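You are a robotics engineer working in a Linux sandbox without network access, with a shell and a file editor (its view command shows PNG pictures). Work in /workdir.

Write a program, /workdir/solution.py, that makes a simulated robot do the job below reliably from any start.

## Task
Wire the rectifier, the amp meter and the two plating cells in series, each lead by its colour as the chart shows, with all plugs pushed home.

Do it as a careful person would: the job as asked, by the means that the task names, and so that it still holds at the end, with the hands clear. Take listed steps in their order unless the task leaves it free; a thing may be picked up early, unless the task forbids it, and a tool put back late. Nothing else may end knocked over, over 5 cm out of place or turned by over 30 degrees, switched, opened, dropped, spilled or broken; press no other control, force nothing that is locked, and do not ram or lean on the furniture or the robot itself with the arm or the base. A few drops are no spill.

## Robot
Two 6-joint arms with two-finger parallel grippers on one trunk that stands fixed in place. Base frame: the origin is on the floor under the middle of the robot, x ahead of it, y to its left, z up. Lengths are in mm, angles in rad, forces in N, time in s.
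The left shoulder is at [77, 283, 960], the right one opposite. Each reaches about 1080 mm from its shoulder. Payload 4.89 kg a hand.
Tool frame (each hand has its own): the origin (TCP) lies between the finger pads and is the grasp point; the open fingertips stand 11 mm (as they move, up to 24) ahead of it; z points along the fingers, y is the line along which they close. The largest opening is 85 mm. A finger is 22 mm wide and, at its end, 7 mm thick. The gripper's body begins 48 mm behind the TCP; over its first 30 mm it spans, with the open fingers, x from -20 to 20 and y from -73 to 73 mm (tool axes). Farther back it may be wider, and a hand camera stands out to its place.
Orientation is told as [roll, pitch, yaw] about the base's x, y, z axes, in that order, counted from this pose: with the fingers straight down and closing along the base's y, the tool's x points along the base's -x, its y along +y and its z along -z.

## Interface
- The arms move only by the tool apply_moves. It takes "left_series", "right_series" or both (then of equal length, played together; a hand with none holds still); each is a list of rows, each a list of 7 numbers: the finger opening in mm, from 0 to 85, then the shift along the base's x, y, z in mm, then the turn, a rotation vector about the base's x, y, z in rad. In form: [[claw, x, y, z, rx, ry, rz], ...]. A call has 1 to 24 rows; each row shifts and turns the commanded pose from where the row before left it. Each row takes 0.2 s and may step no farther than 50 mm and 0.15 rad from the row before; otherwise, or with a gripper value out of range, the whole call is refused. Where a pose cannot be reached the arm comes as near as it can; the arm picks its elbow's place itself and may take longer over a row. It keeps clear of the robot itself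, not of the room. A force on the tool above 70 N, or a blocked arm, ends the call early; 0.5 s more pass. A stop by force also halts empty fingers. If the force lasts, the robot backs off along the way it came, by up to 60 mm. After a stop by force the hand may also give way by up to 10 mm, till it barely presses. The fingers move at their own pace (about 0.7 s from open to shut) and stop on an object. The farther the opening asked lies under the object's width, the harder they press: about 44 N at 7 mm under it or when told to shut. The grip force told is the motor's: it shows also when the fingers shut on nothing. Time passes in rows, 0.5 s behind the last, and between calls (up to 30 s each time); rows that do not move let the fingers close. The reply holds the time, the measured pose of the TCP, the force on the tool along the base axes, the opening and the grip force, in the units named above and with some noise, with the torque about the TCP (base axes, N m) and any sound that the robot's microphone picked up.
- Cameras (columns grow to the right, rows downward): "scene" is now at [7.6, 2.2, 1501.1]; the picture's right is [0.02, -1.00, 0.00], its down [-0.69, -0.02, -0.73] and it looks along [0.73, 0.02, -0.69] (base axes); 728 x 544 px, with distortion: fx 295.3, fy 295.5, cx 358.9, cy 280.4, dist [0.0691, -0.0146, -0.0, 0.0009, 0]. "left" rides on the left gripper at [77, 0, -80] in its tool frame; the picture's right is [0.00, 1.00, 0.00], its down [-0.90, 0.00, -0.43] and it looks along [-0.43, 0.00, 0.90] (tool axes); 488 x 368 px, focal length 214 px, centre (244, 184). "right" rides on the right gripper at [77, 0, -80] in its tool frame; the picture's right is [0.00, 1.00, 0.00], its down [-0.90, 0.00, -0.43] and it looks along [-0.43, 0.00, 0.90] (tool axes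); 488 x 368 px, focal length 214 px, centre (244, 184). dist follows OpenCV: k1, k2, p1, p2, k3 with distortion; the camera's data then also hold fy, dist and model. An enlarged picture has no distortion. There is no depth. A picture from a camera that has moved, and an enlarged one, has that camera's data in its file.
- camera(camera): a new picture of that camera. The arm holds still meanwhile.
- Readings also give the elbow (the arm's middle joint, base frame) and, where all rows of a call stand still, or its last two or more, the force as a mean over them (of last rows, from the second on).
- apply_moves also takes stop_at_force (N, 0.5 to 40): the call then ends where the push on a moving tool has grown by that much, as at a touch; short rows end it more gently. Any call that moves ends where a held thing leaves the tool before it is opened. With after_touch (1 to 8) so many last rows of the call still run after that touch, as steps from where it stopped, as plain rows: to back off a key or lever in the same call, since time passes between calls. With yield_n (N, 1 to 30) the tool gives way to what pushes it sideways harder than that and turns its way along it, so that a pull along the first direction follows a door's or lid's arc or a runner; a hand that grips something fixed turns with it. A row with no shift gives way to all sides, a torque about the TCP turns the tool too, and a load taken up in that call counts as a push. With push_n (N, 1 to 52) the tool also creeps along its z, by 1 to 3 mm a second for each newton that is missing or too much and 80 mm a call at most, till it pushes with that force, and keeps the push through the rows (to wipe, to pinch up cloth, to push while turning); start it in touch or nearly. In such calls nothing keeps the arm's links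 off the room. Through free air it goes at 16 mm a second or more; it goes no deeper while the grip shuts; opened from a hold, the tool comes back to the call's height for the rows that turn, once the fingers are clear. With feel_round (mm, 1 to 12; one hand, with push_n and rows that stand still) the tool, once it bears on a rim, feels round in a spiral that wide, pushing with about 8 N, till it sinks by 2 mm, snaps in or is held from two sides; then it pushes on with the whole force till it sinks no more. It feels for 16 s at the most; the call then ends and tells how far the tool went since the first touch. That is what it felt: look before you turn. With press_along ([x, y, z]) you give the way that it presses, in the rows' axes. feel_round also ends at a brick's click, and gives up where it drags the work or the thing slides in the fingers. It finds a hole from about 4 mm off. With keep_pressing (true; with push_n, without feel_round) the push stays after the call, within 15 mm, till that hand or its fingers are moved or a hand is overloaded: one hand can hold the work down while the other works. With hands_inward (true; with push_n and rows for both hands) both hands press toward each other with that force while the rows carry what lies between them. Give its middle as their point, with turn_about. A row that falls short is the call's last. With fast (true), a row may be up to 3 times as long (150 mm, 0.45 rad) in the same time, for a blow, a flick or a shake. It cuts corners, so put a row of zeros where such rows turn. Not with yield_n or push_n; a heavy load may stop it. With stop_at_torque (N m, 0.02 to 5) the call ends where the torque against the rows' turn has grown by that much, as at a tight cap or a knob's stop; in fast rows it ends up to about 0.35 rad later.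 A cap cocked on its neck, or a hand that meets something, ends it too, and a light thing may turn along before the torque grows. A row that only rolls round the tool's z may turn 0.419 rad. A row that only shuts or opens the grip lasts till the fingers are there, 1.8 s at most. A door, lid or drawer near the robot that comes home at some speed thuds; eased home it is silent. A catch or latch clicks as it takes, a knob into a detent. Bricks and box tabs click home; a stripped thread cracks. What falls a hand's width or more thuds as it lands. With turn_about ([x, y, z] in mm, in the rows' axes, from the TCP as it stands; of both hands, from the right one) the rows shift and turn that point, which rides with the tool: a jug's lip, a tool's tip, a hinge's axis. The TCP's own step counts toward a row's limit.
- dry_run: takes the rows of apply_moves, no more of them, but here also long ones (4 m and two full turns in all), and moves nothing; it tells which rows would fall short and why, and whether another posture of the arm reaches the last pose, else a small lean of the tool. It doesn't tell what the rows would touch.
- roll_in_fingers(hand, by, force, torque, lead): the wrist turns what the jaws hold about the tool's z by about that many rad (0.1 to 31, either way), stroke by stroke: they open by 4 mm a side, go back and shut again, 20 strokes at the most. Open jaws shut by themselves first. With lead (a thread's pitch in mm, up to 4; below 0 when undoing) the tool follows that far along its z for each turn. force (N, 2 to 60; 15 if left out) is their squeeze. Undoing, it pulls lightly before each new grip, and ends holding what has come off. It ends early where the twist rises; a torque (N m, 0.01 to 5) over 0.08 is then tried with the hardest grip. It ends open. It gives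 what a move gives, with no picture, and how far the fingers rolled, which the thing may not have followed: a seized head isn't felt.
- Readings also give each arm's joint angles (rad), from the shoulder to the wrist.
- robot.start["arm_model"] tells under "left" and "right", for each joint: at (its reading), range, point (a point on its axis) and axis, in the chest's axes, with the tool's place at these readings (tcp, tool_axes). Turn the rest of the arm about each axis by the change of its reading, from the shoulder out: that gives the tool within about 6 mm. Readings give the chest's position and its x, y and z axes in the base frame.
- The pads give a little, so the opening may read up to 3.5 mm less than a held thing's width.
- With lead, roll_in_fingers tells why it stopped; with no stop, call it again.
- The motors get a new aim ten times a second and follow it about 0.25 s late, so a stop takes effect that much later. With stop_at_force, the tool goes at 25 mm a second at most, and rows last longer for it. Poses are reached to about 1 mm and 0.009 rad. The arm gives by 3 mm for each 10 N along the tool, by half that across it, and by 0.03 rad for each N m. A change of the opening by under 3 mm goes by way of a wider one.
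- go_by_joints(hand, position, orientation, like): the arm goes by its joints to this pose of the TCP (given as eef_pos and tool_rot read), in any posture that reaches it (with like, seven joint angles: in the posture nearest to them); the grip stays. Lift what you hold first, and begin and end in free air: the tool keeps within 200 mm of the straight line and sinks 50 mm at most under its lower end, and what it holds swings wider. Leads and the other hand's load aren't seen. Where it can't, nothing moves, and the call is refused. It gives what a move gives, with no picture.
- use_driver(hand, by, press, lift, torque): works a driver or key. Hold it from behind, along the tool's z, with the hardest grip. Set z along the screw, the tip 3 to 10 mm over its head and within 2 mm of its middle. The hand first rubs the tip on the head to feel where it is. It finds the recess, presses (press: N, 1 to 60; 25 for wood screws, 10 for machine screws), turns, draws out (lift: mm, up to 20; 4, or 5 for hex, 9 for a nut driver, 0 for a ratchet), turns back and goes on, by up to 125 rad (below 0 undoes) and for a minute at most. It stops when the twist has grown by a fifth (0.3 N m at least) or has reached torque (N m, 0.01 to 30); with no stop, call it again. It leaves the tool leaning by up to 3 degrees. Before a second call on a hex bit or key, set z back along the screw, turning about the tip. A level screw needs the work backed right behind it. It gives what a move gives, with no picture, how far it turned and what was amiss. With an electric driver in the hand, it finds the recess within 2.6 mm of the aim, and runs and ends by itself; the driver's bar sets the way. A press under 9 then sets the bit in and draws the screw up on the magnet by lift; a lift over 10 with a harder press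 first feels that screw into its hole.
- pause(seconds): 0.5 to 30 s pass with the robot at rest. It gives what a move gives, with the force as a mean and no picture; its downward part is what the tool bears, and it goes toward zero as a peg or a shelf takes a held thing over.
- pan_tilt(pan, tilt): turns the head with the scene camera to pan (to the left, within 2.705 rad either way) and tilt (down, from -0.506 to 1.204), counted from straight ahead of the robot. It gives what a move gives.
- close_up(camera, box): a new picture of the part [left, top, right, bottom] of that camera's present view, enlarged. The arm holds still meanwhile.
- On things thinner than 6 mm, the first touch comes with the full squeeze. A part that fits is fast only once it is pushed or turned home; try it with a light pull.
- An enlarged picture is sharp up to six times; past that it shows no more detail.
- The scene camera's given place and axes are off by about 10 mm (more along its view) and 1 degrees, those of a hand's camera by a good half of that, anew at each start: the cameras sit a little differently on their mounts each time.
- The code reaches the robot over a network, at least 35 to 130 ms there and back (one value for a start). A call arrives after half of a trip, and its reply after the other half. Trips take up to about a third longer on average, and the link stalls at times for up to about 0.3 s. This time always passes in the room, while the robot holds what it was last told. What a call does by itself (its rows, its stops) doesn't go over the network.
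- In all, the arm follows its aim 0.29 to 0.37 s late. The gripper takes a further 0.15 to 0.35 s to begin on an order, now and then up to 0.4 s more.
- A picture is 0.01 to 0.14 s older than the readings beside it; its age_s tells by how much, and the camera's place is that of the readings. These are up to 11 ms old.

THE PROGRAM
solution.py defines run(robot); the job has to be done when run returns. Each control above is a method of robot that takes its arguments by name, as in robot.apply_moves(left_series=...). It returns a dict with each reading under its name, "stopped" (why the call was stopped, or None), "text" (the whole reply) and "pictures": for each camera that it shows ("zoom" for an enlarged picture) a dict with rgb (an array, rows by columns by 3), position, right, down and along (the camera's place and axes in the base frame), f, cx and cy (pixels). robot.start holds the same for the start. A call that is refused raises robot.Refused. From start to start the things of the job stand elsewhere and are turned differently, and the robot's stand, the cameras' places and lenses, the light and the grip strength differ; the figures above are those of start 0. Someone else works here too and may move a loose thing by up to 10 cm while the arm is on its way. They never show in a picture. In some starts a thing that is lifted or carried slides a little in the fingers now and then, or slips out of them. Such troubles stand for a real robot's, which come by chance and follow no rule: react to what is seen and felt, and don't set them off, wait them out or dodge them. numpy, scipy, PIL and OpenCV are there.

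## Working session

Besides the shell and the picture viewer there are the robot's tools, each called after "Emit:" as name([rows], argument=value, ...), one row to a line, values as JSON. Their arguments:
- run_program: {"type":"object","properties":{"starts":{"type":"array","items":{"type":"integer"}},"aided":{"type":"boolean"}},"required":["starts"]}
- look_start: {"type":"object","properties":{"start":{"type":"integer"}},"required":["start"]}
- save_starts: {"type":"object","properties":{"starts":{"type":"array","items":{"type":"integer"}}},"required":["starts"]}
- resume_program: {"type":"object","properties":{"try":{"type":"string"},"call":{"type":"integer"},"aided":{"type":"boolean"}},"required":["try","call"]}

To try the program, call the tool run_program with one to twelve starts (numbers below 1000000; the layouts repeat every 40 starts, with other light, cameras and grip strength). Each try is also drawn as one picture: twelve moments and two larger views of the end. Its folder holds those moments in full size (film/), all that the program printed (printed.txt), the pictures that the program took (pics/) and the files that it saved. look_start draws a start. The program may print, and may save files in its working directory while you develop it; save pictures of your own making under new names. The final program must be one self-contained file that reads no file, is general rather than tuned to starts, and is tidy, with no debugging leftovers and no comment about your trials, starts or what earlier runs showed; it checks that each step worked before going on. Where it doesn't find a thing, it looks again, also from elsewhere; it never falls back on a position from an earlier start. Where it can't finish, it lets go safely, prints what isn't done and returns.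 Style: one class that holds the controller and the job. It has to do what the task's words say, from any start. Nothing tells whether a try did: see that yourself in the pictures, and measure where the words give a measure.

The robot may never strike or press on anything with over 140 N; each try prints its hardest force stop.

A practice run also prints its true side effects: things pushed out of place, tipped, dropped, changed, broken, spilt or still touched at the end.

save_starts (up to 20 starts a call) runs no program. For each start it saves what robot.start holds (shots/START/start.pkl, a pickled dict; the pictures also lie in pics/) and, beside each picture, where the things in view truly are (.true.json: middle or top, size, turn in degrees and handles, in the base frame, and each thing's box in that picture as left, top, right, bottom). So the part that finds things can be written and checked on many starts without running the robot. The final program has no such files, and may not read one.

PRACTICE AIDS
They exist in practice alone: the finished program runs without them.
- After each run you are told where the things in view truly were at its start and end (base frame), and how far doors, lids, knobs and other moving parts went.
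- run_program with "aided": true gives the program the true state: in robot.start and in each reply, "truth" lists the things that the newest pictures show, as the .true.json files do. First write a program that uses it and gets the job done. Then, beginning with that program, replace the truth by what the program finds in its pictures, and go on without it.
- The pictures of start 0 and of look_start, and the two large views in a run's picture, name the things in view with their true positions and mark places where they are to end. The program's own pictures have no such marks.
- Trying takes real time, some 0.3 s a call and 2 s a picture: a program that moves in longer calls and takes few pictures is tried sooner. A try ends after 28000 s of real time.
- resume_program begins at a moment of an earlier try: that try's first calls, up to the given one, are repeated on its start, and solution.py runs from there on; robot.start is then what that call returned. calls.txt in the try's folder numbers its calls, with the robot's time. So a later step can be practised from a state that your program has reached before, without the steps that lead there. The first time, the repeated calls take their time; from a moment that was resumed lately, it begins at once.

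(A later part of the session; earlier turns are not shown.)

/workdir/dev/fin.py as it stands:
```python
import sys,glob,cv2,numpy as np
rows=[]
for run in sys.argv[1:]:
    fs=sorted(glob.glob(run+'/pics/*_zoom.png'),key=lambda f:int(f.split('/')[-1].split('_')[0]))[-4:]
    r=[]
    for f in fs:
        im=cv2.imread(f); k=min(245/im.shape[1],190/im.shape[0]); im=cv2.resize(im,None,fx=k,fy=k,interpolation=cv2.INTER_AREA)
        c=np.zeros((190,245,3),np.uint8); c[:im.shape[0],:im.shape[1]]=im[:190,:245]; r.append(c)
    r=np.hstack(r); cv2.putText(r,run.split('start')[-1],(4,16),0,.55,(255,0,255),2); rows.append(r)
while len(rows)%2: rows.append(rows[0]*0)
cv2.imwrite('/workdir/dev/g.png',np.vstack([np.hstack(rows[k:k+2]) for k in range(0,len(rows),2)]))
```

View /workdir/dev/g2.png

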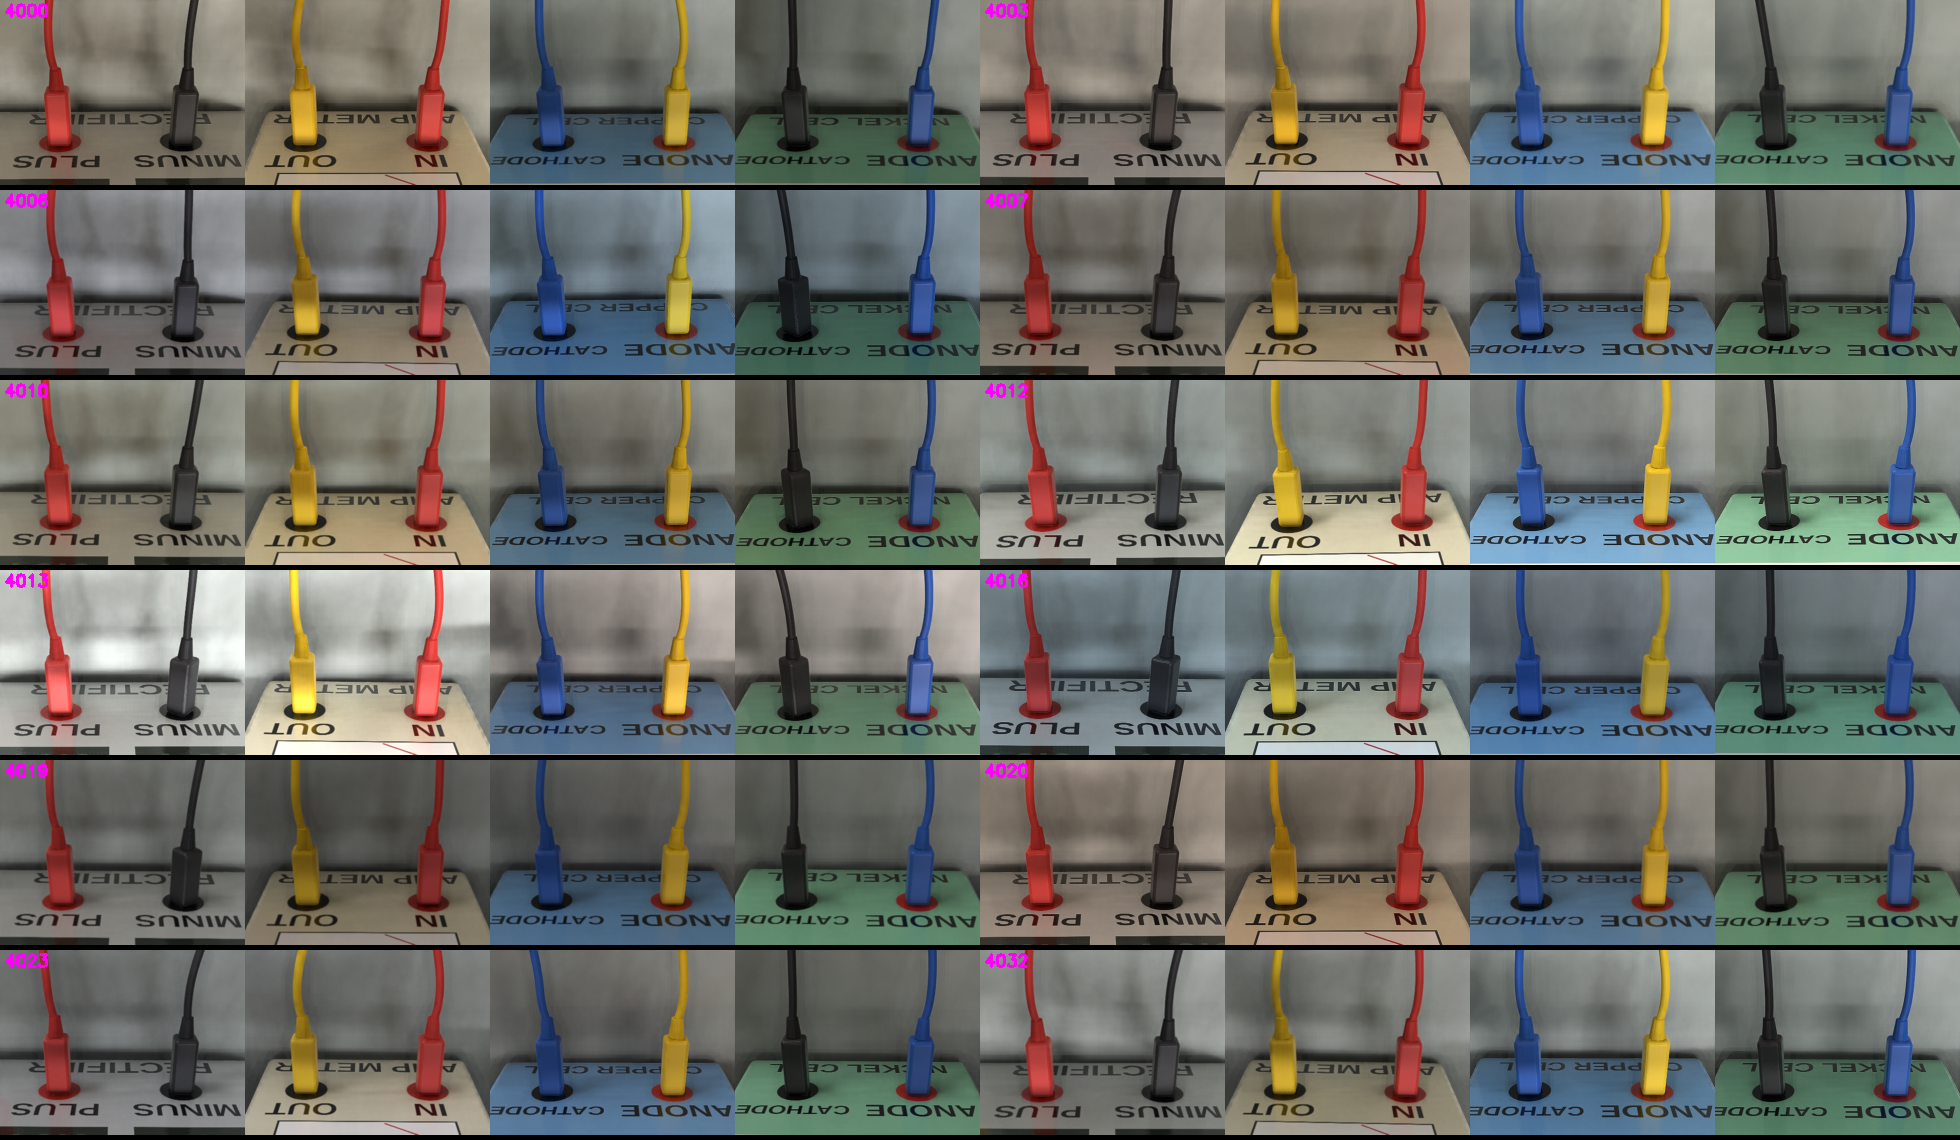

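Emit:
run_program(starts=[4001,4002,4004,4005,4008,4009,4011,4014,4015,4017,4021])

```text
start 4001: the program ran to its end; ended at 792 s after 467 calls; force stops 0; side effects: none; picture: runs/053_start4001/film.png
truly, at the start (base frame, mm): red lead middle [731.0, 200.0, 743.0]; red plug middle [812.0, 259.0, 746.0], turned -84.0 degrees; red plug middle [827.0, 165.0, 746.0], turned -82.0 degrees; yellow lead middle [620.0, -38.0, 746.0]; yellow plug middle [712.0, 7.0, 746.0], turned -92.0 degrees; yellow plug middle [707.0, -89.0, 746.0], turned -92.0 degrees; blue lead middle [673.0, -258.0, 743.0]; blue plug middle [747.0, -188.0, 746.0], turned -74.0 degrees; blue plug middle [772.0, -280.0, 746.0], turned -74.0 degrees; black lead middle [643.0, -87.0, 743.0]; black plug middle [803.0, 206.0, 746.0], turned -91.0 degrees; black plug middle [774.0, -393.0, 746.0], turned -93.0 degrees; rectifier middle [928.0, 165.0, 799.0], turned -86.0 degrees
truly, at the end (base frame, mm): red lead middle [779.0, 69.0, 768.0]; red plug middle [869.0, 130.0, 785.0], turned -86.0 degrees; red plug middle [861.0, 18.0, 785.0], turned -82.0 degrees; yellow lead middle [783.0, -92.0, 773.0]; yellow plug middle [870.0, -46.0, 785.0], turned -82.0 degrees; yellow plug middle [873.0, -126.0, 785.0], turned -90.0 degrees; blue lead middle [778.0, -229.0, 773.0]; blue plug middle [873.0, -190.0, 785.0], turned -90.0 degrees; blue plug middle [858.0, -283.0, 785.0], turned -95.0 degrees; black lead middle [684.0, -83.0, 752.0]; black plug middle [865.0, 194.0, 785.0], turned -87.0 degrees; black plug middle [853.0, -346.0, 785.0], turned -95.0 degrees
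All plugs are home.

start 4002: the program ran to its end; ended at 880 s after 496 calls; force stops 0; side effects: none; picture: runs/053_start4002/film.png
truly, at the start (base frame, mm): red lead middle [677.0, 172.0, 743.0]; red plug middle [778.0, 166.0, 746.0], turned -121.0 degrees; red plug middle [729.0, 85.0, 746.0], turned -121.0 degrees; yellow lead middle [731.0, -135.0, 743.0]; yellow plug middle [806.0, -66.0, 746.0], turned -76.0 degrees; yellow plug middle [829.0, -159.0, 746.0], turned -76.0 degrees; blue lead middle [661.0, -227.0, 743.0]; blue plug middle [759.0, -202.0, 746.0], turned -103.0 degrees; blue plug middle [737.0, -295.0, 746.0], turned -103.0 degrees; black lead middle [611.0, -51.0, 740.0]; black plug middle [793.0, 229.0, 746.0], turned -97.0 degrees; black plug middle [718.0, -367.0, 746.0], turned -97.0 degrees; nickel cell middle [917.0, -338.0, 801.0], turned -95.0 degrees; copper cell middle [935.0, -163.0, 801.0], turned -90.0 degrees
truly, at the end (base frame, mm): red lead middle [770.0, 70.0, 774.0]; red plug middle [851.0, 123.0, 785.0], turned -85.0 degrees; red plug middle [865.0, 27.0, 785.0], turned -94.0 degrees; yellow lead middle [779.0, -85.0, 772.0]; yellow plug middle [861.0, -36.0, 785.0], turned -94.0 degrees; yellow plug middle [873.0, -131.0, 785.0], turned -90.0 degrees; blue lead middle [786.0, -251.0, 774.0]; blue plug middle [873.0, -195.0, 785.0], turned -90.0 degrees; blue plug middle [873.0, -308.0, 785.0], turned -90.0 degrees; black lead middle [689.0, -85.0, 752.0]; black plug middle [846.0, 187.0, 785.0], turned -85.0 degrees; black plug middle [873.0, -371.0, 785.0], turned -91.0 degrees
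All plugs are home.

start 4004: the program ran to its end; ended at 1022 s after 579 calls; force stops 0; side effects: none; picture: runs/053_start4004/film.png
truly, at the start (base frame, mm): red lead middle [612.0, 161.0, 744.0]; red plug middle [687.0, 229.0, 746.0], turned -75.0 degrees; red plug middle [710.0, 137.0, 746.0], turned -77.0 degrees; yellow lead middle [629.0, 47.0, 743.0]; yellow plug middle [730.0, 54.0, 746.0], turned -114.0 degrees; yellow plug middle [691.0, -33.0, 746.0], turned -114.0 degrees; blue lead middle [665.0, -208.0, 743.0]; blue plug middle [718.0, -123.0, 746.0], turned -60.0 degrees; blue plug middle [766.0, -205.0, 746.0], turned -60.0 degrees; black lead middle [597.0, 34.0, 743.0]; black plug middle [753.0, 329.0, 746.0], turned -90.0 degrees; black plug middle [737.0, -270.0, 746.0], turned -92.0 degrees; rectifier middle [861.0, 211.0, 799.0], turned -90.0 degrees
truly, at the end (base frame, mm): red lead middle [722.0, 115.0, 768.0]; red plug middle [799.0, 179.0, 785.0], turned -90.0 degrees; red plug middle [815.0, 67.0, 785.0], turned -84.0 degrees; yellow lead middle [732.0, -37.0, 772.0]; yellow plug middle [821.0, 3.0, 785.0], turned -85.0 degrees; yellow plug middle [821.0, -74.0, 785.0], turned -94.0 degrees; blue lead middle [728.0, -191.0, 772.0]; blue plug middle [816.0, -138.0, 785.0], turned -94.0 degrees; blue plug middle [814.0, -252.0, 785.0], turned -86.0 degrees; black lead middle [680.0, -39.0, 754.0]; black plug middle [799.0, 243.0, 785.0], turned -90.0 degrees; black plug middle [818.0, -315.0, 785.0], turned -86.0 degrees; nickel cell middle [878.0, -280.0, 801.0], turned -86.0 degrees
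blue lead at the nickel cell: the plug was not seen in the fingers
blue lead at the copper cell: the plug was not seen in the fingers
blue lead at the nickel cell: the plug was not seen in the fingers
All plugs are home.

start 4005: the program ran to its end; ended at 804 s after 454 calls; force stops 0; side effects: none; picture: runs/053_start4005/film.png
truly, at the start (base frame, mm): red lead middle [682.0, 253.0, 743.0]; red plug middle [755.0, 324.0, 746.0], turned -74.0 degrees; red plug middle [781.0, 233.0, 746.0], turned -74.0 degrees; yellow lead middle [665.0, 73.0, 744.0]; yellow plug middle [733.0, 144.0, 746.0], turned -74.0 degrees; yellow plug middle [769.0, 53.0, 746.0], turned -75.0 degrees; blue lead middle [718.0, -30.0, 743.0]; blue plug middle [818.0, -16.0, 746.0], turned -110.0 degrees; blue plug middle [786.0, -106.0, 746.0], turned -110.0 degrees; black lead middle [643.0, 52.0, 743.0]; black plug middle [740.0, 373.0, 746.0], turned -77.0 degrees; black plug middle [830.0, -220.0, 746.0], turned -81.0 degrees; rectifier middle [919.0, 324.0, 799.0], turned -88.0 degrees
truly, at the end (base frame, mm): red lead middle [766.0, 231.0, 773.0]; red plug middle [859.0, 290.0, 785.0], turned -88.0 degrees; red plug middle [847.0, 173.0, 785.0], turned -86.0 degrees; yellow lead middle [777.0, 54.0, 765.0]; yellow plug middle [851.0, 110.0, 785.0], turned -86.0 degrees; yellow plug middle [873.0, 16.0, 785.0], turned -90.0 degrees; blue lead middle [784.0, -94.0, 774.0]; blue plug middle [873.0, -48.0, 785.0], turned -90.0 degrees; blue plug middle [872.0, -141.0, 785.0], turned -89.0 degrees; black lead middle [730.0, 76.0, 753.0]; black plug middle [856.0, 354.0, 785.0], turned -88.0 degrees; black plug middle [873.0, -205.0, 785.0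], turned -89.0 degrees
All plugs are home.

start 4008: the program ran to its end; ended at 972 s after 527 calls; force stops 0; side effects: none; picture: runs/053_start4008/film.png
truly, at the start (base frame, mm): red lead middle [598.0, 195.0, 743.0]; red plug middle [668.0, 268.0, 746.0], turned -72.0 degrees; red plug middle [697.0, 177.0, 746.0], turned -72.0 degrees; yellow lead middle [538.0, 102.0, 743.0]; yellow plug middle [609.0, 175.0, 746.0], turned -72.0 degrees; yellow plug middle [638.0, 84.0, 746.0], turned -72.0 degrees; blue lead middle [582.0, -145.0, 743.0]; blue plug middle [642.0, -64.0, 746.0], turned -64.0 degrees; blue plug middle [683.0, -149.0, 746.0], turned -64.0 degrees; black lead middle [513.0, 86.0, 741.0]; black plug middle [638.0, 395.0, 746.0], turned -86.0 degrees; black plug middle [680.0, -203.0, 746.0], turned -86.0 degrees; rectifier middle [835.0, 315.0, 799.0], turned -90.0 degrees; nickel cell middle [817.0, -196.0, 801.0], turned -106.0 degrees; amp meter middle [833.0, 143.0, 794.0], turned -91.0 degrees; copper cell middle [835.0, -13.0, 801.0], turned -90.0 degrees
truly, at the end (base frame, mm): red lead middle [687.0, 227.0, 768.0]; red plug middle [773.0, 283.0, 785.0], turned -90.0 degrees; red plug middle [773.0, 174.0, 785.0], turned -90.0 degrees; yellow lead middle [685.0, 65.0, 774.0]; yellow plug middle [773.0, 110.0, 785.0], turned -91.0 degrees; yellow plug middle [773.0, 19.0, 785.0], turned -90.0 degrees; blue lead middle [683.0, -87.0, 773.0]; blue plug middle [773.0, -45.0, 785.0], turned -90.0 degrees; blue plug middle [768.0, -149.0, 785.0], turned -106.0 degrees; black lead middle [587.0, 84.0, 752.0]; black plug middle [773.0, 347.0, 785.0], turned -90.0 degrees; black plug middle [751.0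, -211.0, 785.0], turned -106.0 degrees; rectifier middle [835.0, 315.0, 799.0], turned -90.0 degrees; nickel cell middle [819.0, -197.0, 801.0], turned -106.0 degrees
yellow lead at the amp meter: the fingers did not close on the plug alone
All plugs are home.

start 4009: the program ran to its end; ended at 865 s after 504 calls; force stops 0; side effects: none; picture: runs/053_start4009/film.png
truly, at the start (base frame, mm): red lead middle [691.0, 174.0, 743.0]; red plug middle [780.0, 222.0, 746.0], turned -89.0 degrees; red plug middle [781.0, 127.0, 746.0], turned -89.0 degrees; yellow lead middle [676.0, 1.0, 743.0]; yellow plug middle [778.0, 8.0, 746.0], turned -115.0 degrees; yellow plug middle [738.0, -79.0, 746.0], turned -115.0 degrees; blue lead middle [704.0, -170.0, 743.0]; blue plug middle [792.0, -120.0, 746.0], turned -88.0 degrees; blue plug middle [795.0, -215.0, 746.0], turned -88.0 degrees; black lead middle [632.0, 2.0, 742.0]; black plug middle [747.0, 316.0, 746.0], turned -84.0 degrees; black plug middle [808.0, -281.0, 746.0], turned -84.0 degrees
truly, at the end (base frame, mm): red lead middle [772.0, 136.0, 772.0]; red plug middle [873.0, 183.0, 785.0], turned -90.0 degrees; red plug middle [844.0, 73.0, 785.0], turned -89.0 degrees; yellow lead middle [770.0, -42.0, 773.0]; yellow plug middle [845.0, 10.0, 785.0], turned -90.0 degrees; yellow plug middle [872.0, -81.0, 785.0], turned -92.0 degrees; blue lead middle [781.0, -185.0, 773.0]; blue plug middle [869.0, -145.0, 785.0], turned -93.0 degrees; blue plug middle [868.0, -244.0, 785.0], turned -103.0 degrees; black lead middle [690.0, -7.0, 753.0]; black plug middle [873.0, 247.0, 785.0], turned -90.0 degrees; black plug middle [853.0, -306.0, 785.0], turned -104.0 degrees
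All plugs are home.

start 4011: the program ran to its end; ended at 884 s after 517 calls; force stops 0; side effects: none; picture: runs/053_start4011/film.png
truly, at the start (base frame, mm): red lead middle [624.0, 128.0, 743.0]; red plug middle [721.0, 157.0, 746.0], turned -101.0 degrees; red plug middle [702.0, 64.0, 746.0], turned -101.0 degrees; yellow lead middle [611.0, 10.0, 743.0]; yellow plug middle [713.0, 9.0, 746.0], turned -119.0 degrees; yellow plug middle [667.0, -75.0, 746.0], turned -119.0 degrees; blue lead middle [631.0, -260.0, 743.0]; blue plug middle [724.0, -220.0, 746.0], turned -94.0 degrees; blue plug middle [716.0, -315.0, 746.0], turned -95.0 degrees; black lead middle [560.0, 3.0, 735.0]; black plug middle [641.0, 327.0, 746.0], turned -79.0 degrees; black plug middle [764.0, -260.0, 746.0], turned -78.0 degrees; nickel cell middle [863.0, -314.0, 801.0], turned -92.0 degrees; copper cell middle [878.0, -155.0, 801.0], turned -88.0 degrees; rectifier middle [882.0, 171.0, 799.0], turned -88.0 degrees
truly, at the end (base frame, mm): red lead middle [730.0, 83.0, 772.0]; red plug middle [821.0, 137.0, 785.0], turned -88.0 degrees; red plug middle [813.0, 34.0, 785.0], turned -83.0 degrees; yellow lead middle [730.0, -83.0, 773.0]; yellow plug middle [820.0, -30.0, 785.0], turned -83.0 degrees; yellow plug middle [817.0, -127.0, 785.0], turned -87.0 degrees; blue lead middle [724.0, -231.0, 772.0]; blue plug middle [820.0, -191.0, 785.0], turned -87.0 degrees; blue plug middle [804.0, -280.0, 785.0], turned -92.0 degrees; black lead middle [637.0, -54.0, 752.0]; black plug middle [819.0, 201.0, 785.0], turned -88.0 degrees; black plug middle [801.0, -343.0, 785.0], turned -93.0 degrees; nickel cell middle [865.0, -314.0, 801.0],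 turned -93.0 degrees
All plugs are home.

start 4014: the program ran to its end; ended at 817 s after 474 calls; force stops 0; side effects: none; picture: runs/053_start4014/film.png
truly, at the start (base frame, mm): red lead middle [684.0, 248.0, 744.0]; red plug middle [774.0, 275.0, 746.0], turned -103.0 degrees; red plug middle [771.0, 190.0, 746.0], turned -100.0 degrees; yellow lead middle [689.0, 23.0, 743.0]; yellow plug middle [780.0, 67.0, 746.0], turned -93.0 degrees; yellow plug middle [776.0, -29.0, 746.0], turned -93.0 degrees; blue lead middle [656.0, -151.0, 744.0]; blue plug middle [718.0, -73.0, 746.0], turned -66.0 degrees; blue plug middle [758.0, -159.0, 746.0], turned -68.0 degrees; black lead middle [655.0, 23.0, 743.0]; black plug middle [813.0, 318.0, 746.0], turned -94.0 degrees; black plug middle [795.0, -283.0, 746.0], turned -93.0 degrees; nickel cell middle [923.0, -226.0, 801.0], turned -93.0 degrees; copper cell middle [919.0, -55.0, 801.0], turned -84.0 degrees
truly, at the end (base frame, mm): red lead middle [778.0, 181.0, 764.0]; red plug middle [859.0, 235.0, 785.0], turned -92.0 degrees; red plug middle [866.0, 129.0, 785.0], turned -86.0 degrees; yellow lead middle [776.0, 16.0, 773.0]; yellow plug middle [870.0, 65.0, 785.0], turned -87.0 degrees; yellow plug middle [859.0, -28.0, 785.0], turned -85.0 degrees; blue lead middle [781.0, -139.0, 764.0]; blue plug middle [865.0, -92.0, 785.0], turned -85.0 degrees; blue plug middle [867.0, -190.0, 785.0], turned -93.0 degrees; black lead middle [757.0, -1.0, 754.0]; black plug middle [862.0, 299.0, 785.0], turned -93.0 degrees; black plug middle [863.0, -253.0, 785.0], turned -94.0 degrees
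All plugs are home.

start 4015: the program ran to its end; ended at 799 s after 462 calls; force stops 0; side effects: none; picture: runs/053_start4015/film.png
truly, at the start (base frame, mm): red lead middle [648.0, 118.0, 743.0]; red plug middle [734.0, 172.0, 746.0], turned -86.0 degrees; red plug middle [740.0, 78.0, 746.0], turned -86.0 degrees; yellow lead middle [569.0, -4.0, 743.0]; yellow plug middle [670.0, 3.0, 746.0], turned -115.0 degrees; yellow plug middle [630.0, -85.0, 746.0], turned -115.0 degrees; blue lead middle [560.0, -236.0, 746.0]; blue plug middle [640.0, -173.0, 746.0], turned -80.0 degrees; blue plug middle [656.0, -268.0, 746.0], turned -79.0 degrees; black lead middle [554.0, -86.0, 731.0]; black plug middle [621.0, 240.0, 746.0], turned -77.0 degrees; black plug middle [762.0, -343.0, 746.0], turned -76.0 degrees; nickel cell middle [873.0, -329.0, 801.0], turned -80.0 degrees; copper cell middle [885.0, -163.0, 801.0], turned -90.0 degrees
truly, at the end (base frame, mm): red lead middle [734.0, 82.0, 774.0]; red plug middle [823.0, 133.0, 785.0], turned -90.0 degrees; red plug middle [821.0, 27.0, 785.0], turned -92.0 degrees; yellow lead middle [733.0, -84.0, 773.0]; yellow plug middle [819.0, -37.0, 785.0], turned -92.0 degrees; yellow plug middle [823.0, -131.0, 785.0], turned -90.0 degrees; blue lead middle [729.0, -252.0, 774.0]; blue plug middle [823.0, -195.0, 785.0], turned -90.0 degrees; blue plug middle [809.0, -306.0, 785.0], turned -81.0 degrees; black lead middle [657.0, -99.0, 752.0]; black plug middle [823.0, 197.0, 785.0], turned -90.0 degrees; black plug middle [819.0, -369.0, 785.0], turned -81.0 degrees; nickel cell middle [875.0, -328.0, 801.0], turned -81.0 degrees
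All plugs are home.

start 4017: the program ran to its end; ended at 846 s after 525 calls; force stops 0; side effects: none; picture: runs/053_start4017/film.png
truly, at the start (base frame, mm): red lead middle [615.0, 141.0, 743.0]; red plug middle [714.0, 160.0, 746.0], turned -107.0 degrees; red plug middle [686.0, 69.0, 746.0], turned -107.0 degrees; yellow lead middle [568.0, -43.0, 743.0]; yellow plug middle [659.0, 3.0, 746.0], turned -91.0 degrees; yellow plug middle [656.0, -93.0, 746.0], turned -91.0 degrees; blue lead middle [592.0, -257.0, 743.0]; blue plug middle [652.0, -175.0, 746.0], turned -64.0 degrees; blue plug middle [694.0, -260.0, 746.0], turned -64.0 degrees; black lead middle [519.0, -46.0, 742.0]; black plug middle [681.0, 245.0, 746.0], turned -93.0 degrees; black plug middle [648.0, -354.0, 746.0], turned -93.0 degrees; rectifier middle [833.0, 222.0, 799.0], turned -90.0 degrees; copper cell middle [809.0, -115.0, 801.0], turned -86.0 degrees; nickel cell middle [835.0, -280.0, 801.0], turned -90.0 degrees; amp meter middle [835.0, 45.0, 794.0], turned -90.0 degrees
truly, at the end (base frame, mm): red lead middle [685.0, 133.0, 774.0]; red plug middle [771.0, 190.0, 785.0], turned -90.0 degrees; red plug middle [773.0, 77.0, 785.0], turned -91.0 degrees; yellow lead middle [675.0, -35.0, 773.0]; yellow plug middle [773.0, 13.0, 785.0], turned -90.0 degrees; yellow plug middle [751.0, -88.0, 785.0], turned -86.0 degrees; blue lead middle [677.0, -206.0, 771.0]; blue plug middle [757.0, -151.0, 785.0], turned -86.0 degrees; blue plug middle [773.0, -248.0, 785.0], turned -90.0 degrees; black lead middle [615.0, -42.0, 752.0]; black plug middle [771.0, 254.0, 785.0], turned -90.0 degrees; black plug middle [773.0, -312.0, 785.0], turned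 -90.0 degrees; nickel cell middle [835.0, -280.0, 801.0], turned -90.0 degrees; rectifier middle [833.0, 222.0, 799.0], turned -90.0 degrees; carbon pad middle [790.0, 645.0, 744.0], turned -90.0 degrees
All plugs are home.

start 4021: the program ran to its end; ended at 870 s after 492 calls; force stops 0; side effects: none; picture: runs/053_start4021/film.png
truly, at the start (base frame, mm): red lead middle [589.0, 253.0, 743.0]; red plug middle [690.0, 267.0, 746.0], turned -110.0 degrees; red plug middle [657.0, 178.0, 746.0], turned -110.0 degrees; yellow lead middle [592.0, 19.0, 743.0]; yellow plug middle [670.0, 85.0, 746.0], turned -78.0 degrees; yellow plug middle [689.0, -9.0, 746.0], turned -78.0 degrees; blue lead middle [620.0, -169.0, 743.0]; blue plug middle [708.0, -120.0, 746.0], turned -89.0 degrees; blue plug middle [710.0, -215.0, 746.0], turned -89.0 degrees; black lead middle [481.0, 4.0, 673.0]; black plug middle [568.0, 309.0, 748.0], turned -66.0 degrees; black plug middle [639.0, -261.0, 748.0], turned -100.0 degrees; nickel cell middle [827.0, -231.0, 801.0], turned -93.0 degrees; copper cell middle [831.0, -70.0, 801.0], turned -93.0 degrees; rectifier middle [826.0, 268.0, 799.0], turned -95.0 degrees
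truly, at the end (base frame, mm): red lead middle [681.0, 184.0, 773.0]; red plug middle [762.0, 242.0, 785.0], turned -95.0 degrees; red plug middle [773.0, 127.0, 785.0], turned -90.0 degrees; yellow lead middle [685.0, 13.0, 773.0]; yellow plug middle [773.0, 63.0, 785.0], turned -90.0 degrees; yellow plug middle [773.0, -38.0, 785.0], turned -91.0 degrees; blue lead middle [684.0, -150.0, 774.0]; blue plug middle [771.0, -102.0, 785.0], turned -92.0 degrees; blue plug middle [773.0, -200.0, 785.0], turned -90.0 degrees; black lead middle [607.0, 14.0, 754.0]; black plug middle [767.0, 306.0, 785.0], turned -95.0 degrees; black plug middle [773.0, -263.0, 785.0], turned -91.0 degrees; rectifier middle [826.0, 268.0, 799.0], turned -95.0 degrees; nickel cell middle [835.0, -231.0, 801.0], turned -90.0 degrees
All plugs are home.
```

```bash
cd /workdir && cmp solution.py dev/core_v9.py && echo same && wc -l solution.py && ls runs | tail -15 && python dev/fin.py runs/053_start* && ls -la dev/g.png
```

```text
same
1478 solution.py
052_start4019
052_start4020
052_start4023
052_start4032
053_start4001
053_start4002
053_start4004
053_start4005
053_start4008
053_start4009
053_start4011
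053_start4014
053_start4015
053_start4017
053_start4021
-rw-r--r-- 1 agent agent 2368141 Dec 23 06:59 dev/g.png
```

```bash
cd /workdir && sed -n 1,330p solution.py
```

```text
"""Wire the rectifier, the amp meter and the two plating cells in series.

Lengths are in mm, angles in rad, forces in N.  A "view" is a picture with its
camera's data; a plug's pose is the middle of its body and its axes (the columns
are: along the pin, to the left, up).
"""
from collections import Counter

import cv2
import numpy as np
from scipy.optimize import least_squares
from scipy.spatial.transform import Rotation

UP = np.array([0.0, 0.0, 1.0])
LEFT, RIGHT = 1, -1

# The chart: the two sockets, as (box, side of its face), that each lead joins.
CHART = {
    "red": (("rectifier", RIGHT), ("amp meter", LEFT)),         # PLUS - IN
    "yellow": (("amp meter", RIGHT), ("copper cell", LEFT)),    # OUT - ANODE
    "blue": (("copper cell", RIGHT), ("nickel cell", LEFT)),    # CATHODE - ANODE
    "black": (("rectifier", LEFT), ("nickel cell", RIGHT)),     # MINUS - CATHODE
}
# Each box: width, height, side of its red socket, tint of its face (log R/G, log B/G).
BOXES = {
    "rectifier": (160, 118, RIGHT, (-0.01, -0.01)),
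    "amp meter": (120, 108, LEFT, (0.04, -0.15)),
    "copper cell": (135, 123, LEFT, (-0.31, 0.21)),
    "nickel cell": (135, 123, LEFT, (-0.33, -0.17)),
}
BOX_DEPTH = 100
BENCH_HEIGHT = 740.0            # nominal; measured before any grasp
SOCKET_HEIGHT = 45.5            # over the bench
SOCKET_OFFSET = 32.0            # from the middle of the face
SOCKET_RADIUS = 11.0

PLUG_HALF = 6.0                 # half the width of the square body
PLUG_FRONT = 14.0               # from the middle of the body to its ends
PLUG_TIP = 31.0                 # from the middle of the body to the tip of the pin
PLUG_SEAT = 15.3                # from the middle of the body to the face, when it is home
PLUG_DIAGONAL = 16.9
CABLE_GAP = 1.0                 # the least that the fingers read when they hold a cable
CROWDED_GAP = (12.5, 16.1)      # what they read when they pinch a plug and, beside it, a soft cable
SHADED_SCORE = 0.75             # how well a plug has to fit in the shadow round a box
EDGE_BIAS = 0.35                # pixels by which a plug's edges seem to lie too far in

GRASP_TILT = 0.35               # the hand leans back from the boxes by this much
GRASP_REACH = np.array([-0.5, 0.0, 23.5])   # where a held plug sits, in the tool's axes
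GRASP_OPENING = 28.0
GRIP_STEPS = (18.0, 13.0, 9.3, 0.0)         # the openings by which the fingers close on a plug
TOOL_DOWN = np.diag([-1.0, 1.0, -1.0])
PARK = {"left": (540, 430, 1050), "right": (540, -430, 1050)}
CLEAR_HEIGHT = 175.0            # of the TCP over the bench, to pass over the boxes
TAUT_HEIGHT = 290.0             # a lead that hangs on a finger is taut before the TCP is this high
WIDEST_YAW = 2.0                # of the hand, either way

CARRY_GUARD = 6.0               # a box begins to slide at a little more than this
SNAG_GUARD = 3.0
HOME_PUSH = 15.0
HARDEST_PUSH = 34.0
SEATED_GAP = 2.0                # the most that a plug may seem to stand out when it is home


# ---------------------------------------------------------------- geometry

def ahead(yaw):
    return np.array([np.cos(yaw), np.sin(yaw), 0.0])


def beside(yaw):
    return np.array([-np.sin(yaw), np.cos(yaw), 0.0])


def wrap(angle):
    return (angle + np.pi) % (2 * np.pi) - np.pi


def beyond_play(vector, play):
    """What is left of a vector when its length is lessened by `play`."""
    return vector * max(1 - play / max(np.linalg.norm(vector), 1e-9), 0)


def turned(vector):
    return Rotation.from_rotvec(vector).as_matrix()


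def tool_axes(yaw, tilt, roll=0.0):
    """Axes of a hand that faces `yaw`, its fingers leaning ahead by `tilt`."""
    return Rotation.from_euler("xyz", [roll, -tilt, yaw]).as_matrix() @ TOOL_DOWN


def tool_angles(axes):
    roll, pitch, yaw = Rotation.from_matrix(axes @ TOOL_DOWN).as_euler("xyz")
    return np.array([yaw, -pitch, roll])


def socket_place(face, side):
    return face["middle"] + side * SOCKET_OFFSET * beside(face["yaw"])


# ---------------------------------------------------------------- pictures

def make_view(picture, mount):
    """The picture with its camera's pose corrected by `mount` (shift and turn)."""
    axes = np.array([picture["right"], picture["down"], picture["along"]], float)
    return {"picture": picture, "eye": picture["position"] + mount[:3] @ axes,
            "axes": turned(mount[3:]).T @ axes, "f": picture["f"],
            "centre": np.array([picture["cx"], picture["cy"]]), "layers": {}}


def project(view, points):
    local = (points - view["eye"]) @ view["axes"].T
    return local[..., :2] / np.maximum(local[..., 2:], 1.0) * view["f"] + view["centre"]


def pixel_size(view, point):
    return float((point - view["eye"]) @ view["axes"][2]) / view["f"]


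def layer(view, name):
    """A picture that is high where the named colour is; made of logs, so that
    its steps depend neither on the exposure nor on the colour cast."""
    layers = view["layers"]
    if not layers:
        rgb = cv2.GaussianBlur(view["picture"]["rgb"].astype(np.float32), (0, 0), 0.6)
        red, green, blue = cv2.split(np.log(rgb + 10))
        top = np.maximum(np.maximum(red, green), blue)
        chroma = top - np.minimum(np.minimum(red, green), blue)
        layers.update(red=np.maximum(red - green, 0), yellow=np.maximum(green - blue, 0),
                      blue=np.maximum(blue - green, 0) * 1.4,
                      black=-top - np.maximum(chroma - 0.25, 0),
                      brass=(red + green) / 2 - blue, socket=-green,
                      warm=red - green, cool=blue - green)
    return layers[name]


def sample(view, name, points):
    """The layer's values at these points in space; NaN outside the picture."""
    pixels = (project(view, points) - 0.5).astype(np.float32).reshape(-1, 2)
    count = len(pixels)
    grid = np.resize(pixels, (count // 1024 + 1, 1024, 2))
    values = cv2.remap(layer(view, name), grid, None, cv2.INTER_LINEAR,
                       borderMode=cv2.BORDER_CONSTANT, borderValue=float("nan"))
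    return values.ravel()[:count].reshape(points.shape[:-1])


def without_others(view, colour, points):
    """The view with this colour's layer counted from its usual value at these points, and with the
    leads of other colours painted over by what lies beside them."""
    rises = {name: layer(view, name) - np.nanmedian(sample(view, name, points)) for name in CHART}
    own = np.fmax(rises.pop(colour), -0.1)
    covered = np.any([rise > (0.8 if name == "black" else 0.3) for name, rise in rises.items()], 0)
    clear = cv2.erode((~covered | (own > 0.5)).astype(np.float32), np.ones((3, 3)))
    blur = 2.2 / pixel_size(view, points.reshape(-1, 3).mean(0))
    fill = cv2.GaussianBlur(own * clear, (0, 0), blur) / (cv2.GaussianBlur(clear, (0, 0), blur) + 0.01)
    return dict(view, layers=dict(view["layers"], **{colour: np.where(clear > 0, own, fill)}))


def contrast(view, name, points, normals, gap, clear=0.3):
    """From -1 to 1: how clearly the layer falls outward across these edge points."""
    fall = sample(view, name, points - gap * normals) - sample(view, name, points + gap * normals)
    return np.tanh(np.nan_to_num(fall) / clear)


def edge_offsets(view, name, points, normals, reach):
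    """How far along its normal the steepest fall lies from each point, and its weight."""
    size = pixel_size(view, points.mean(0))
    offsets = np.linspace(-reach, reach, 2 * int(np.clip(2 * reach / size, 4, 30)) + 1)
    line = points[:, None] + offsets[:, None] * normals[:, None]
    gap = max(0.8 * size, 0.2) * normals[:, None]
    fall = np.nan_to_num(sample(view, name, line - gap) - sample(view, name, line + gap))
    rows = np.arange(len(points))
    best = (fall * (1 - 0.4 * (offsets / reach) ** 2)).argmax(1)
    inner = np.clip(best, 1, len(offsets) - 2)
    before, at, after = (fall[rows, inner + k] for k in (-1, 0, 1))
    fine = np.clip((before - after) / np.minimum(2 * (before - 2 * at + after), -1e-6), -1, 1)
    weights = np.clip(at / 0.25, 0, 1) * (best == inner)
    return offsets[inner] + fine * (offsets[1] - offsets[0]), weights


def robust_step(jacobian, offsets, weights, noise, prior, spread):
    """The change that best explains the offsets, ignoring those that do not agree."""
    step = np.zeros(jacobian.shape[1])
    for scale in (8, 4, 2, 1.5, 1.5):
        trust = weights / (1 + ((offsets - jacobian @ step) / (scale * noise)) ** 2) / noise ** 2
        step = np.linalg.solve(jacobian.T * trust @ jacobian + np.diag(1 / spread ** 2),
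                               jacobian.T @ (trust * offsets) + prior / spread ** 2)
    return step


def level_grid(low, high, z, step):
    xs, ys = np.arange(low[0], high[0], step), np.arange(low[1], high[1], step)
    return np.stack(np.broadcast_arrays(xs[:, None], ys[None, :], z), -1).astype(np.float32)


def peaks(score, size, least, count):
    """Indices of the highest local maxima of a map, the highest first."""
    score = score.astype(np.float32)
    tops = np.argwhere((score >= cv2.dilate(score, np.ones((size, size)))) & (score > least))
    found = []
    for top in sorted(tops, key=lambda index: -score[tuple(index)]):
        if all(np.abs(top - other).max() > size // 2 for other in found):
            found.append(top)
        if len(found) == count:
            break
    return [tuple(top) for top in found]


# ---------------------------------------------------------------- sockets

def spokes(yaw, count, start=0.0, end=2 * np.pi):
    """Directions in a face that looks against `yaw`."""
    angles = start + (end - start) * (np.arange(count) + 0.5) / count
    return np.cos(angles)[:, None] * beside(yaw) + np.sin(angles)[:, None] * UP


def fit_disc(view, centre, yaw):
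    """Refine a socket's disc.  Gives its middle, kept at its height, and the share of its
    upper rim that fits (a plug hides the lower one)."""
    normals = spokes(yaw, 48)
    jacobian = np.column_stack([normals @ beside(yaw), normals[:, 2], np.ones(len(normals))])
    noise = max(0.25 * pixel_size(view, centre), 0.12)
    middle, radius = centre.astype(float), SOCKET_RADIUS
    for reach in (3.5, 2.0, 1.2):
        offsets, weights = edge_offsets(view, "socket", middle + radius * normals, normals, reach)
        step = robust_step(jacobian, offsets, weights, noise,
                           np.array([0, 0, SOCKET_RADIUS - radius]), np.array([5, 5, 0.1]))
        middle = middle + step[0] * beside(yaw) + step[1] * UP
        radius += step[2]
    fits = weights * (np.abs(offsets - jacobian @ step) < 2 * noise + 0.15)
    quality = float(0.8 * fits[:24].mean() + 0.2 * fits[24:].mean())
    ray = middle - view["eye"]
    return view["eye"] + ray * (centre[2] - view["eye"][2]) / ray[2], quality


def find_faces(view, low, high, z, slack):
    """Box faces in an area: a red and a black disc side by side at height z."""
    grid = level_grid(low, high, z, 2.5)
    score = np.zeros(grid.shape[:2], np.float32)
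    for normal in spokes(0.0, 16).astype(np.float32):
        score += contrast(view, "socket", grid + SOCKET_RADIUS * normal, normal, 2.8) / 16
    discs = [fit_disc(view, grid[index], 0.0) for index in peaks(score, 7, 0.42, 40)]
    faces = [fit_face(view, *pair) for middle, quality in discs if quality > 0.3
             for pair in ((partner(view, middle, LEFT), middle), (middle, partner(view, middle, RIGHT)))]
    return [face for face in faces
            if face["quality"] > 0.6 and face["red_side"] and face["misfit"] < slack]


def partner(view, disc, side):
    """Where on this side of a disc its face's other disc most likely is, told by the upper rim."""
    yaws, spans = np.arange(-0.6, 0.61, 0.03), 2 * SOCKET_OFFSET + np.arange(-4, 5, 2)
    places = np.array([disc + side * span * beside(yaw) for yaw in yaws for span in spans])
    normals = np.repeat([spokes(yaw, 16, 0, np.pi) for yaw in yaws], len(spans), 0)
    rims = contrast(view, "socket", places[:, None] + SOCKET_RADIUS * normals, normals, 1.6)
    return places[rims.mean(1).argmax()]


def fit_face(view, left, right):
    for _ in range(2):
        yaw = np.arctan2(right[0] - left[0], left[1] - right[1])
        (left, left_fit), (right, right_fit) = (fit_disc(view, p, yaw) for p in (left, right))
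    yaw = np.arctan2(right[0] - left[0], left[1] - right[1])
    middle = (left + right) / 2
    plain = middle + np.linspace(-15, 15, 7)[:, None] * beside(yaw)
    tint = np.array([np.median(sample(view, name, plain)) for name in ("warm", "cool")])
    rim = 8.7 * spokes(yaw, 9, 0.3, np.pi - 0.3)
    redness = [np.median(sample(view, "warm", disc + rim)) for disc in (left, right)]
    red_side = int(np.sign(redness[0] - redness[1])) if abs(redness[0] - redness[1]) > 0.25 else 0
    return {"middle": middle, "yaw": yaw, "quality": min(left_fit, right_fit), "tint": tint,
            "red_side": red_side, "pixels": project(view, np.array([left, right])),
            "misfit": abs(np.linalg.norm(left - right) - 2 * SOCKET_OFFSET)}


def name_faces(faces, known):
    """Tell the boxes apart by their sockets and tints, and by where they last stood."""
    costs = []
    for number, face in enumerate(faces):
        for name, (_, _, red_side, tint) in BOXES.items():
            cost = np.linalg.norm(face["tint"] - tint)
            if face["red_side"] != red_side or not cost < 0.36:
                continue
            if name in known:
                moved = np.linalg.norm(face["middle"] - known[name]["middle"])
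                if moved > 135:
                    continue
                cost += moved / 300
            costs.append((cost - face["quality"] / 2, name, number))
    named, taken = {}, set()
    for _, name, number in sorted(costs):
        if name not in named and number not in taken:
            named[name] = faces[number]
            taken.add(number)
    return named


def fit_mount(sightings, faces):
    """A camera's error on its mount, from sockets seen in several pictures.

    Gives the mount, the faces as they fit best, and the misfit of each sighting.
    """
    names = sorted({name for _, name, _ in sightings})
    spread = np.array([6, 6, 6, 0.012, 0.012, 0.012])

    def unpack(x):
        return {name: {"middle": np.array([x[7 + 3 * k], x[8 + 3 * k], x[6]]), "yaw": x[9 + 3 * k]}
                for k, name in enumerate(names)}

    def misfit(x):
        placed = unpack(x)
        return np.array([project(make_view(picture, x[:6]),
                                 np.array([socket_place(placed[name], side) for side in (LEFT, RIGHT)]))
                         - pixels for picture, name, pixels in sightings]).reshape(-1, 4)

    start = np.concatenate([np.zeros(6), [faces[names[0]]["middle"][2]]]
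                           + [[*faces[name]["middle"][:2], faces[name]["yaw"]] for name in names])
    fit = least_squares(lambda x: np.append(misfit(x), 0.2 * x[:6] / spread), start,
                        loss="soft_l1", f_scale=0.3, x_scale="jac")
    return fit.x[:6], unpack(fit.x), np.abs(misfit(fit.x)).max(1)


# ---------------------------------------------------------------- plugs

def turned_part(*rings):
    """Corner points of a round part, from (place along the plug, radius) pairs."""
    return np.vstack([x * ahead(0) + radius * spokes(0.0, 16) for x, radius in rings])


def rounded_body(radius):
    signs = np.array([[x, y, z] for x in (-1, 0, 1) for y in (-1, 0, 1) for z in (-1, 0, 1)
                      if x or y or z], float)
```

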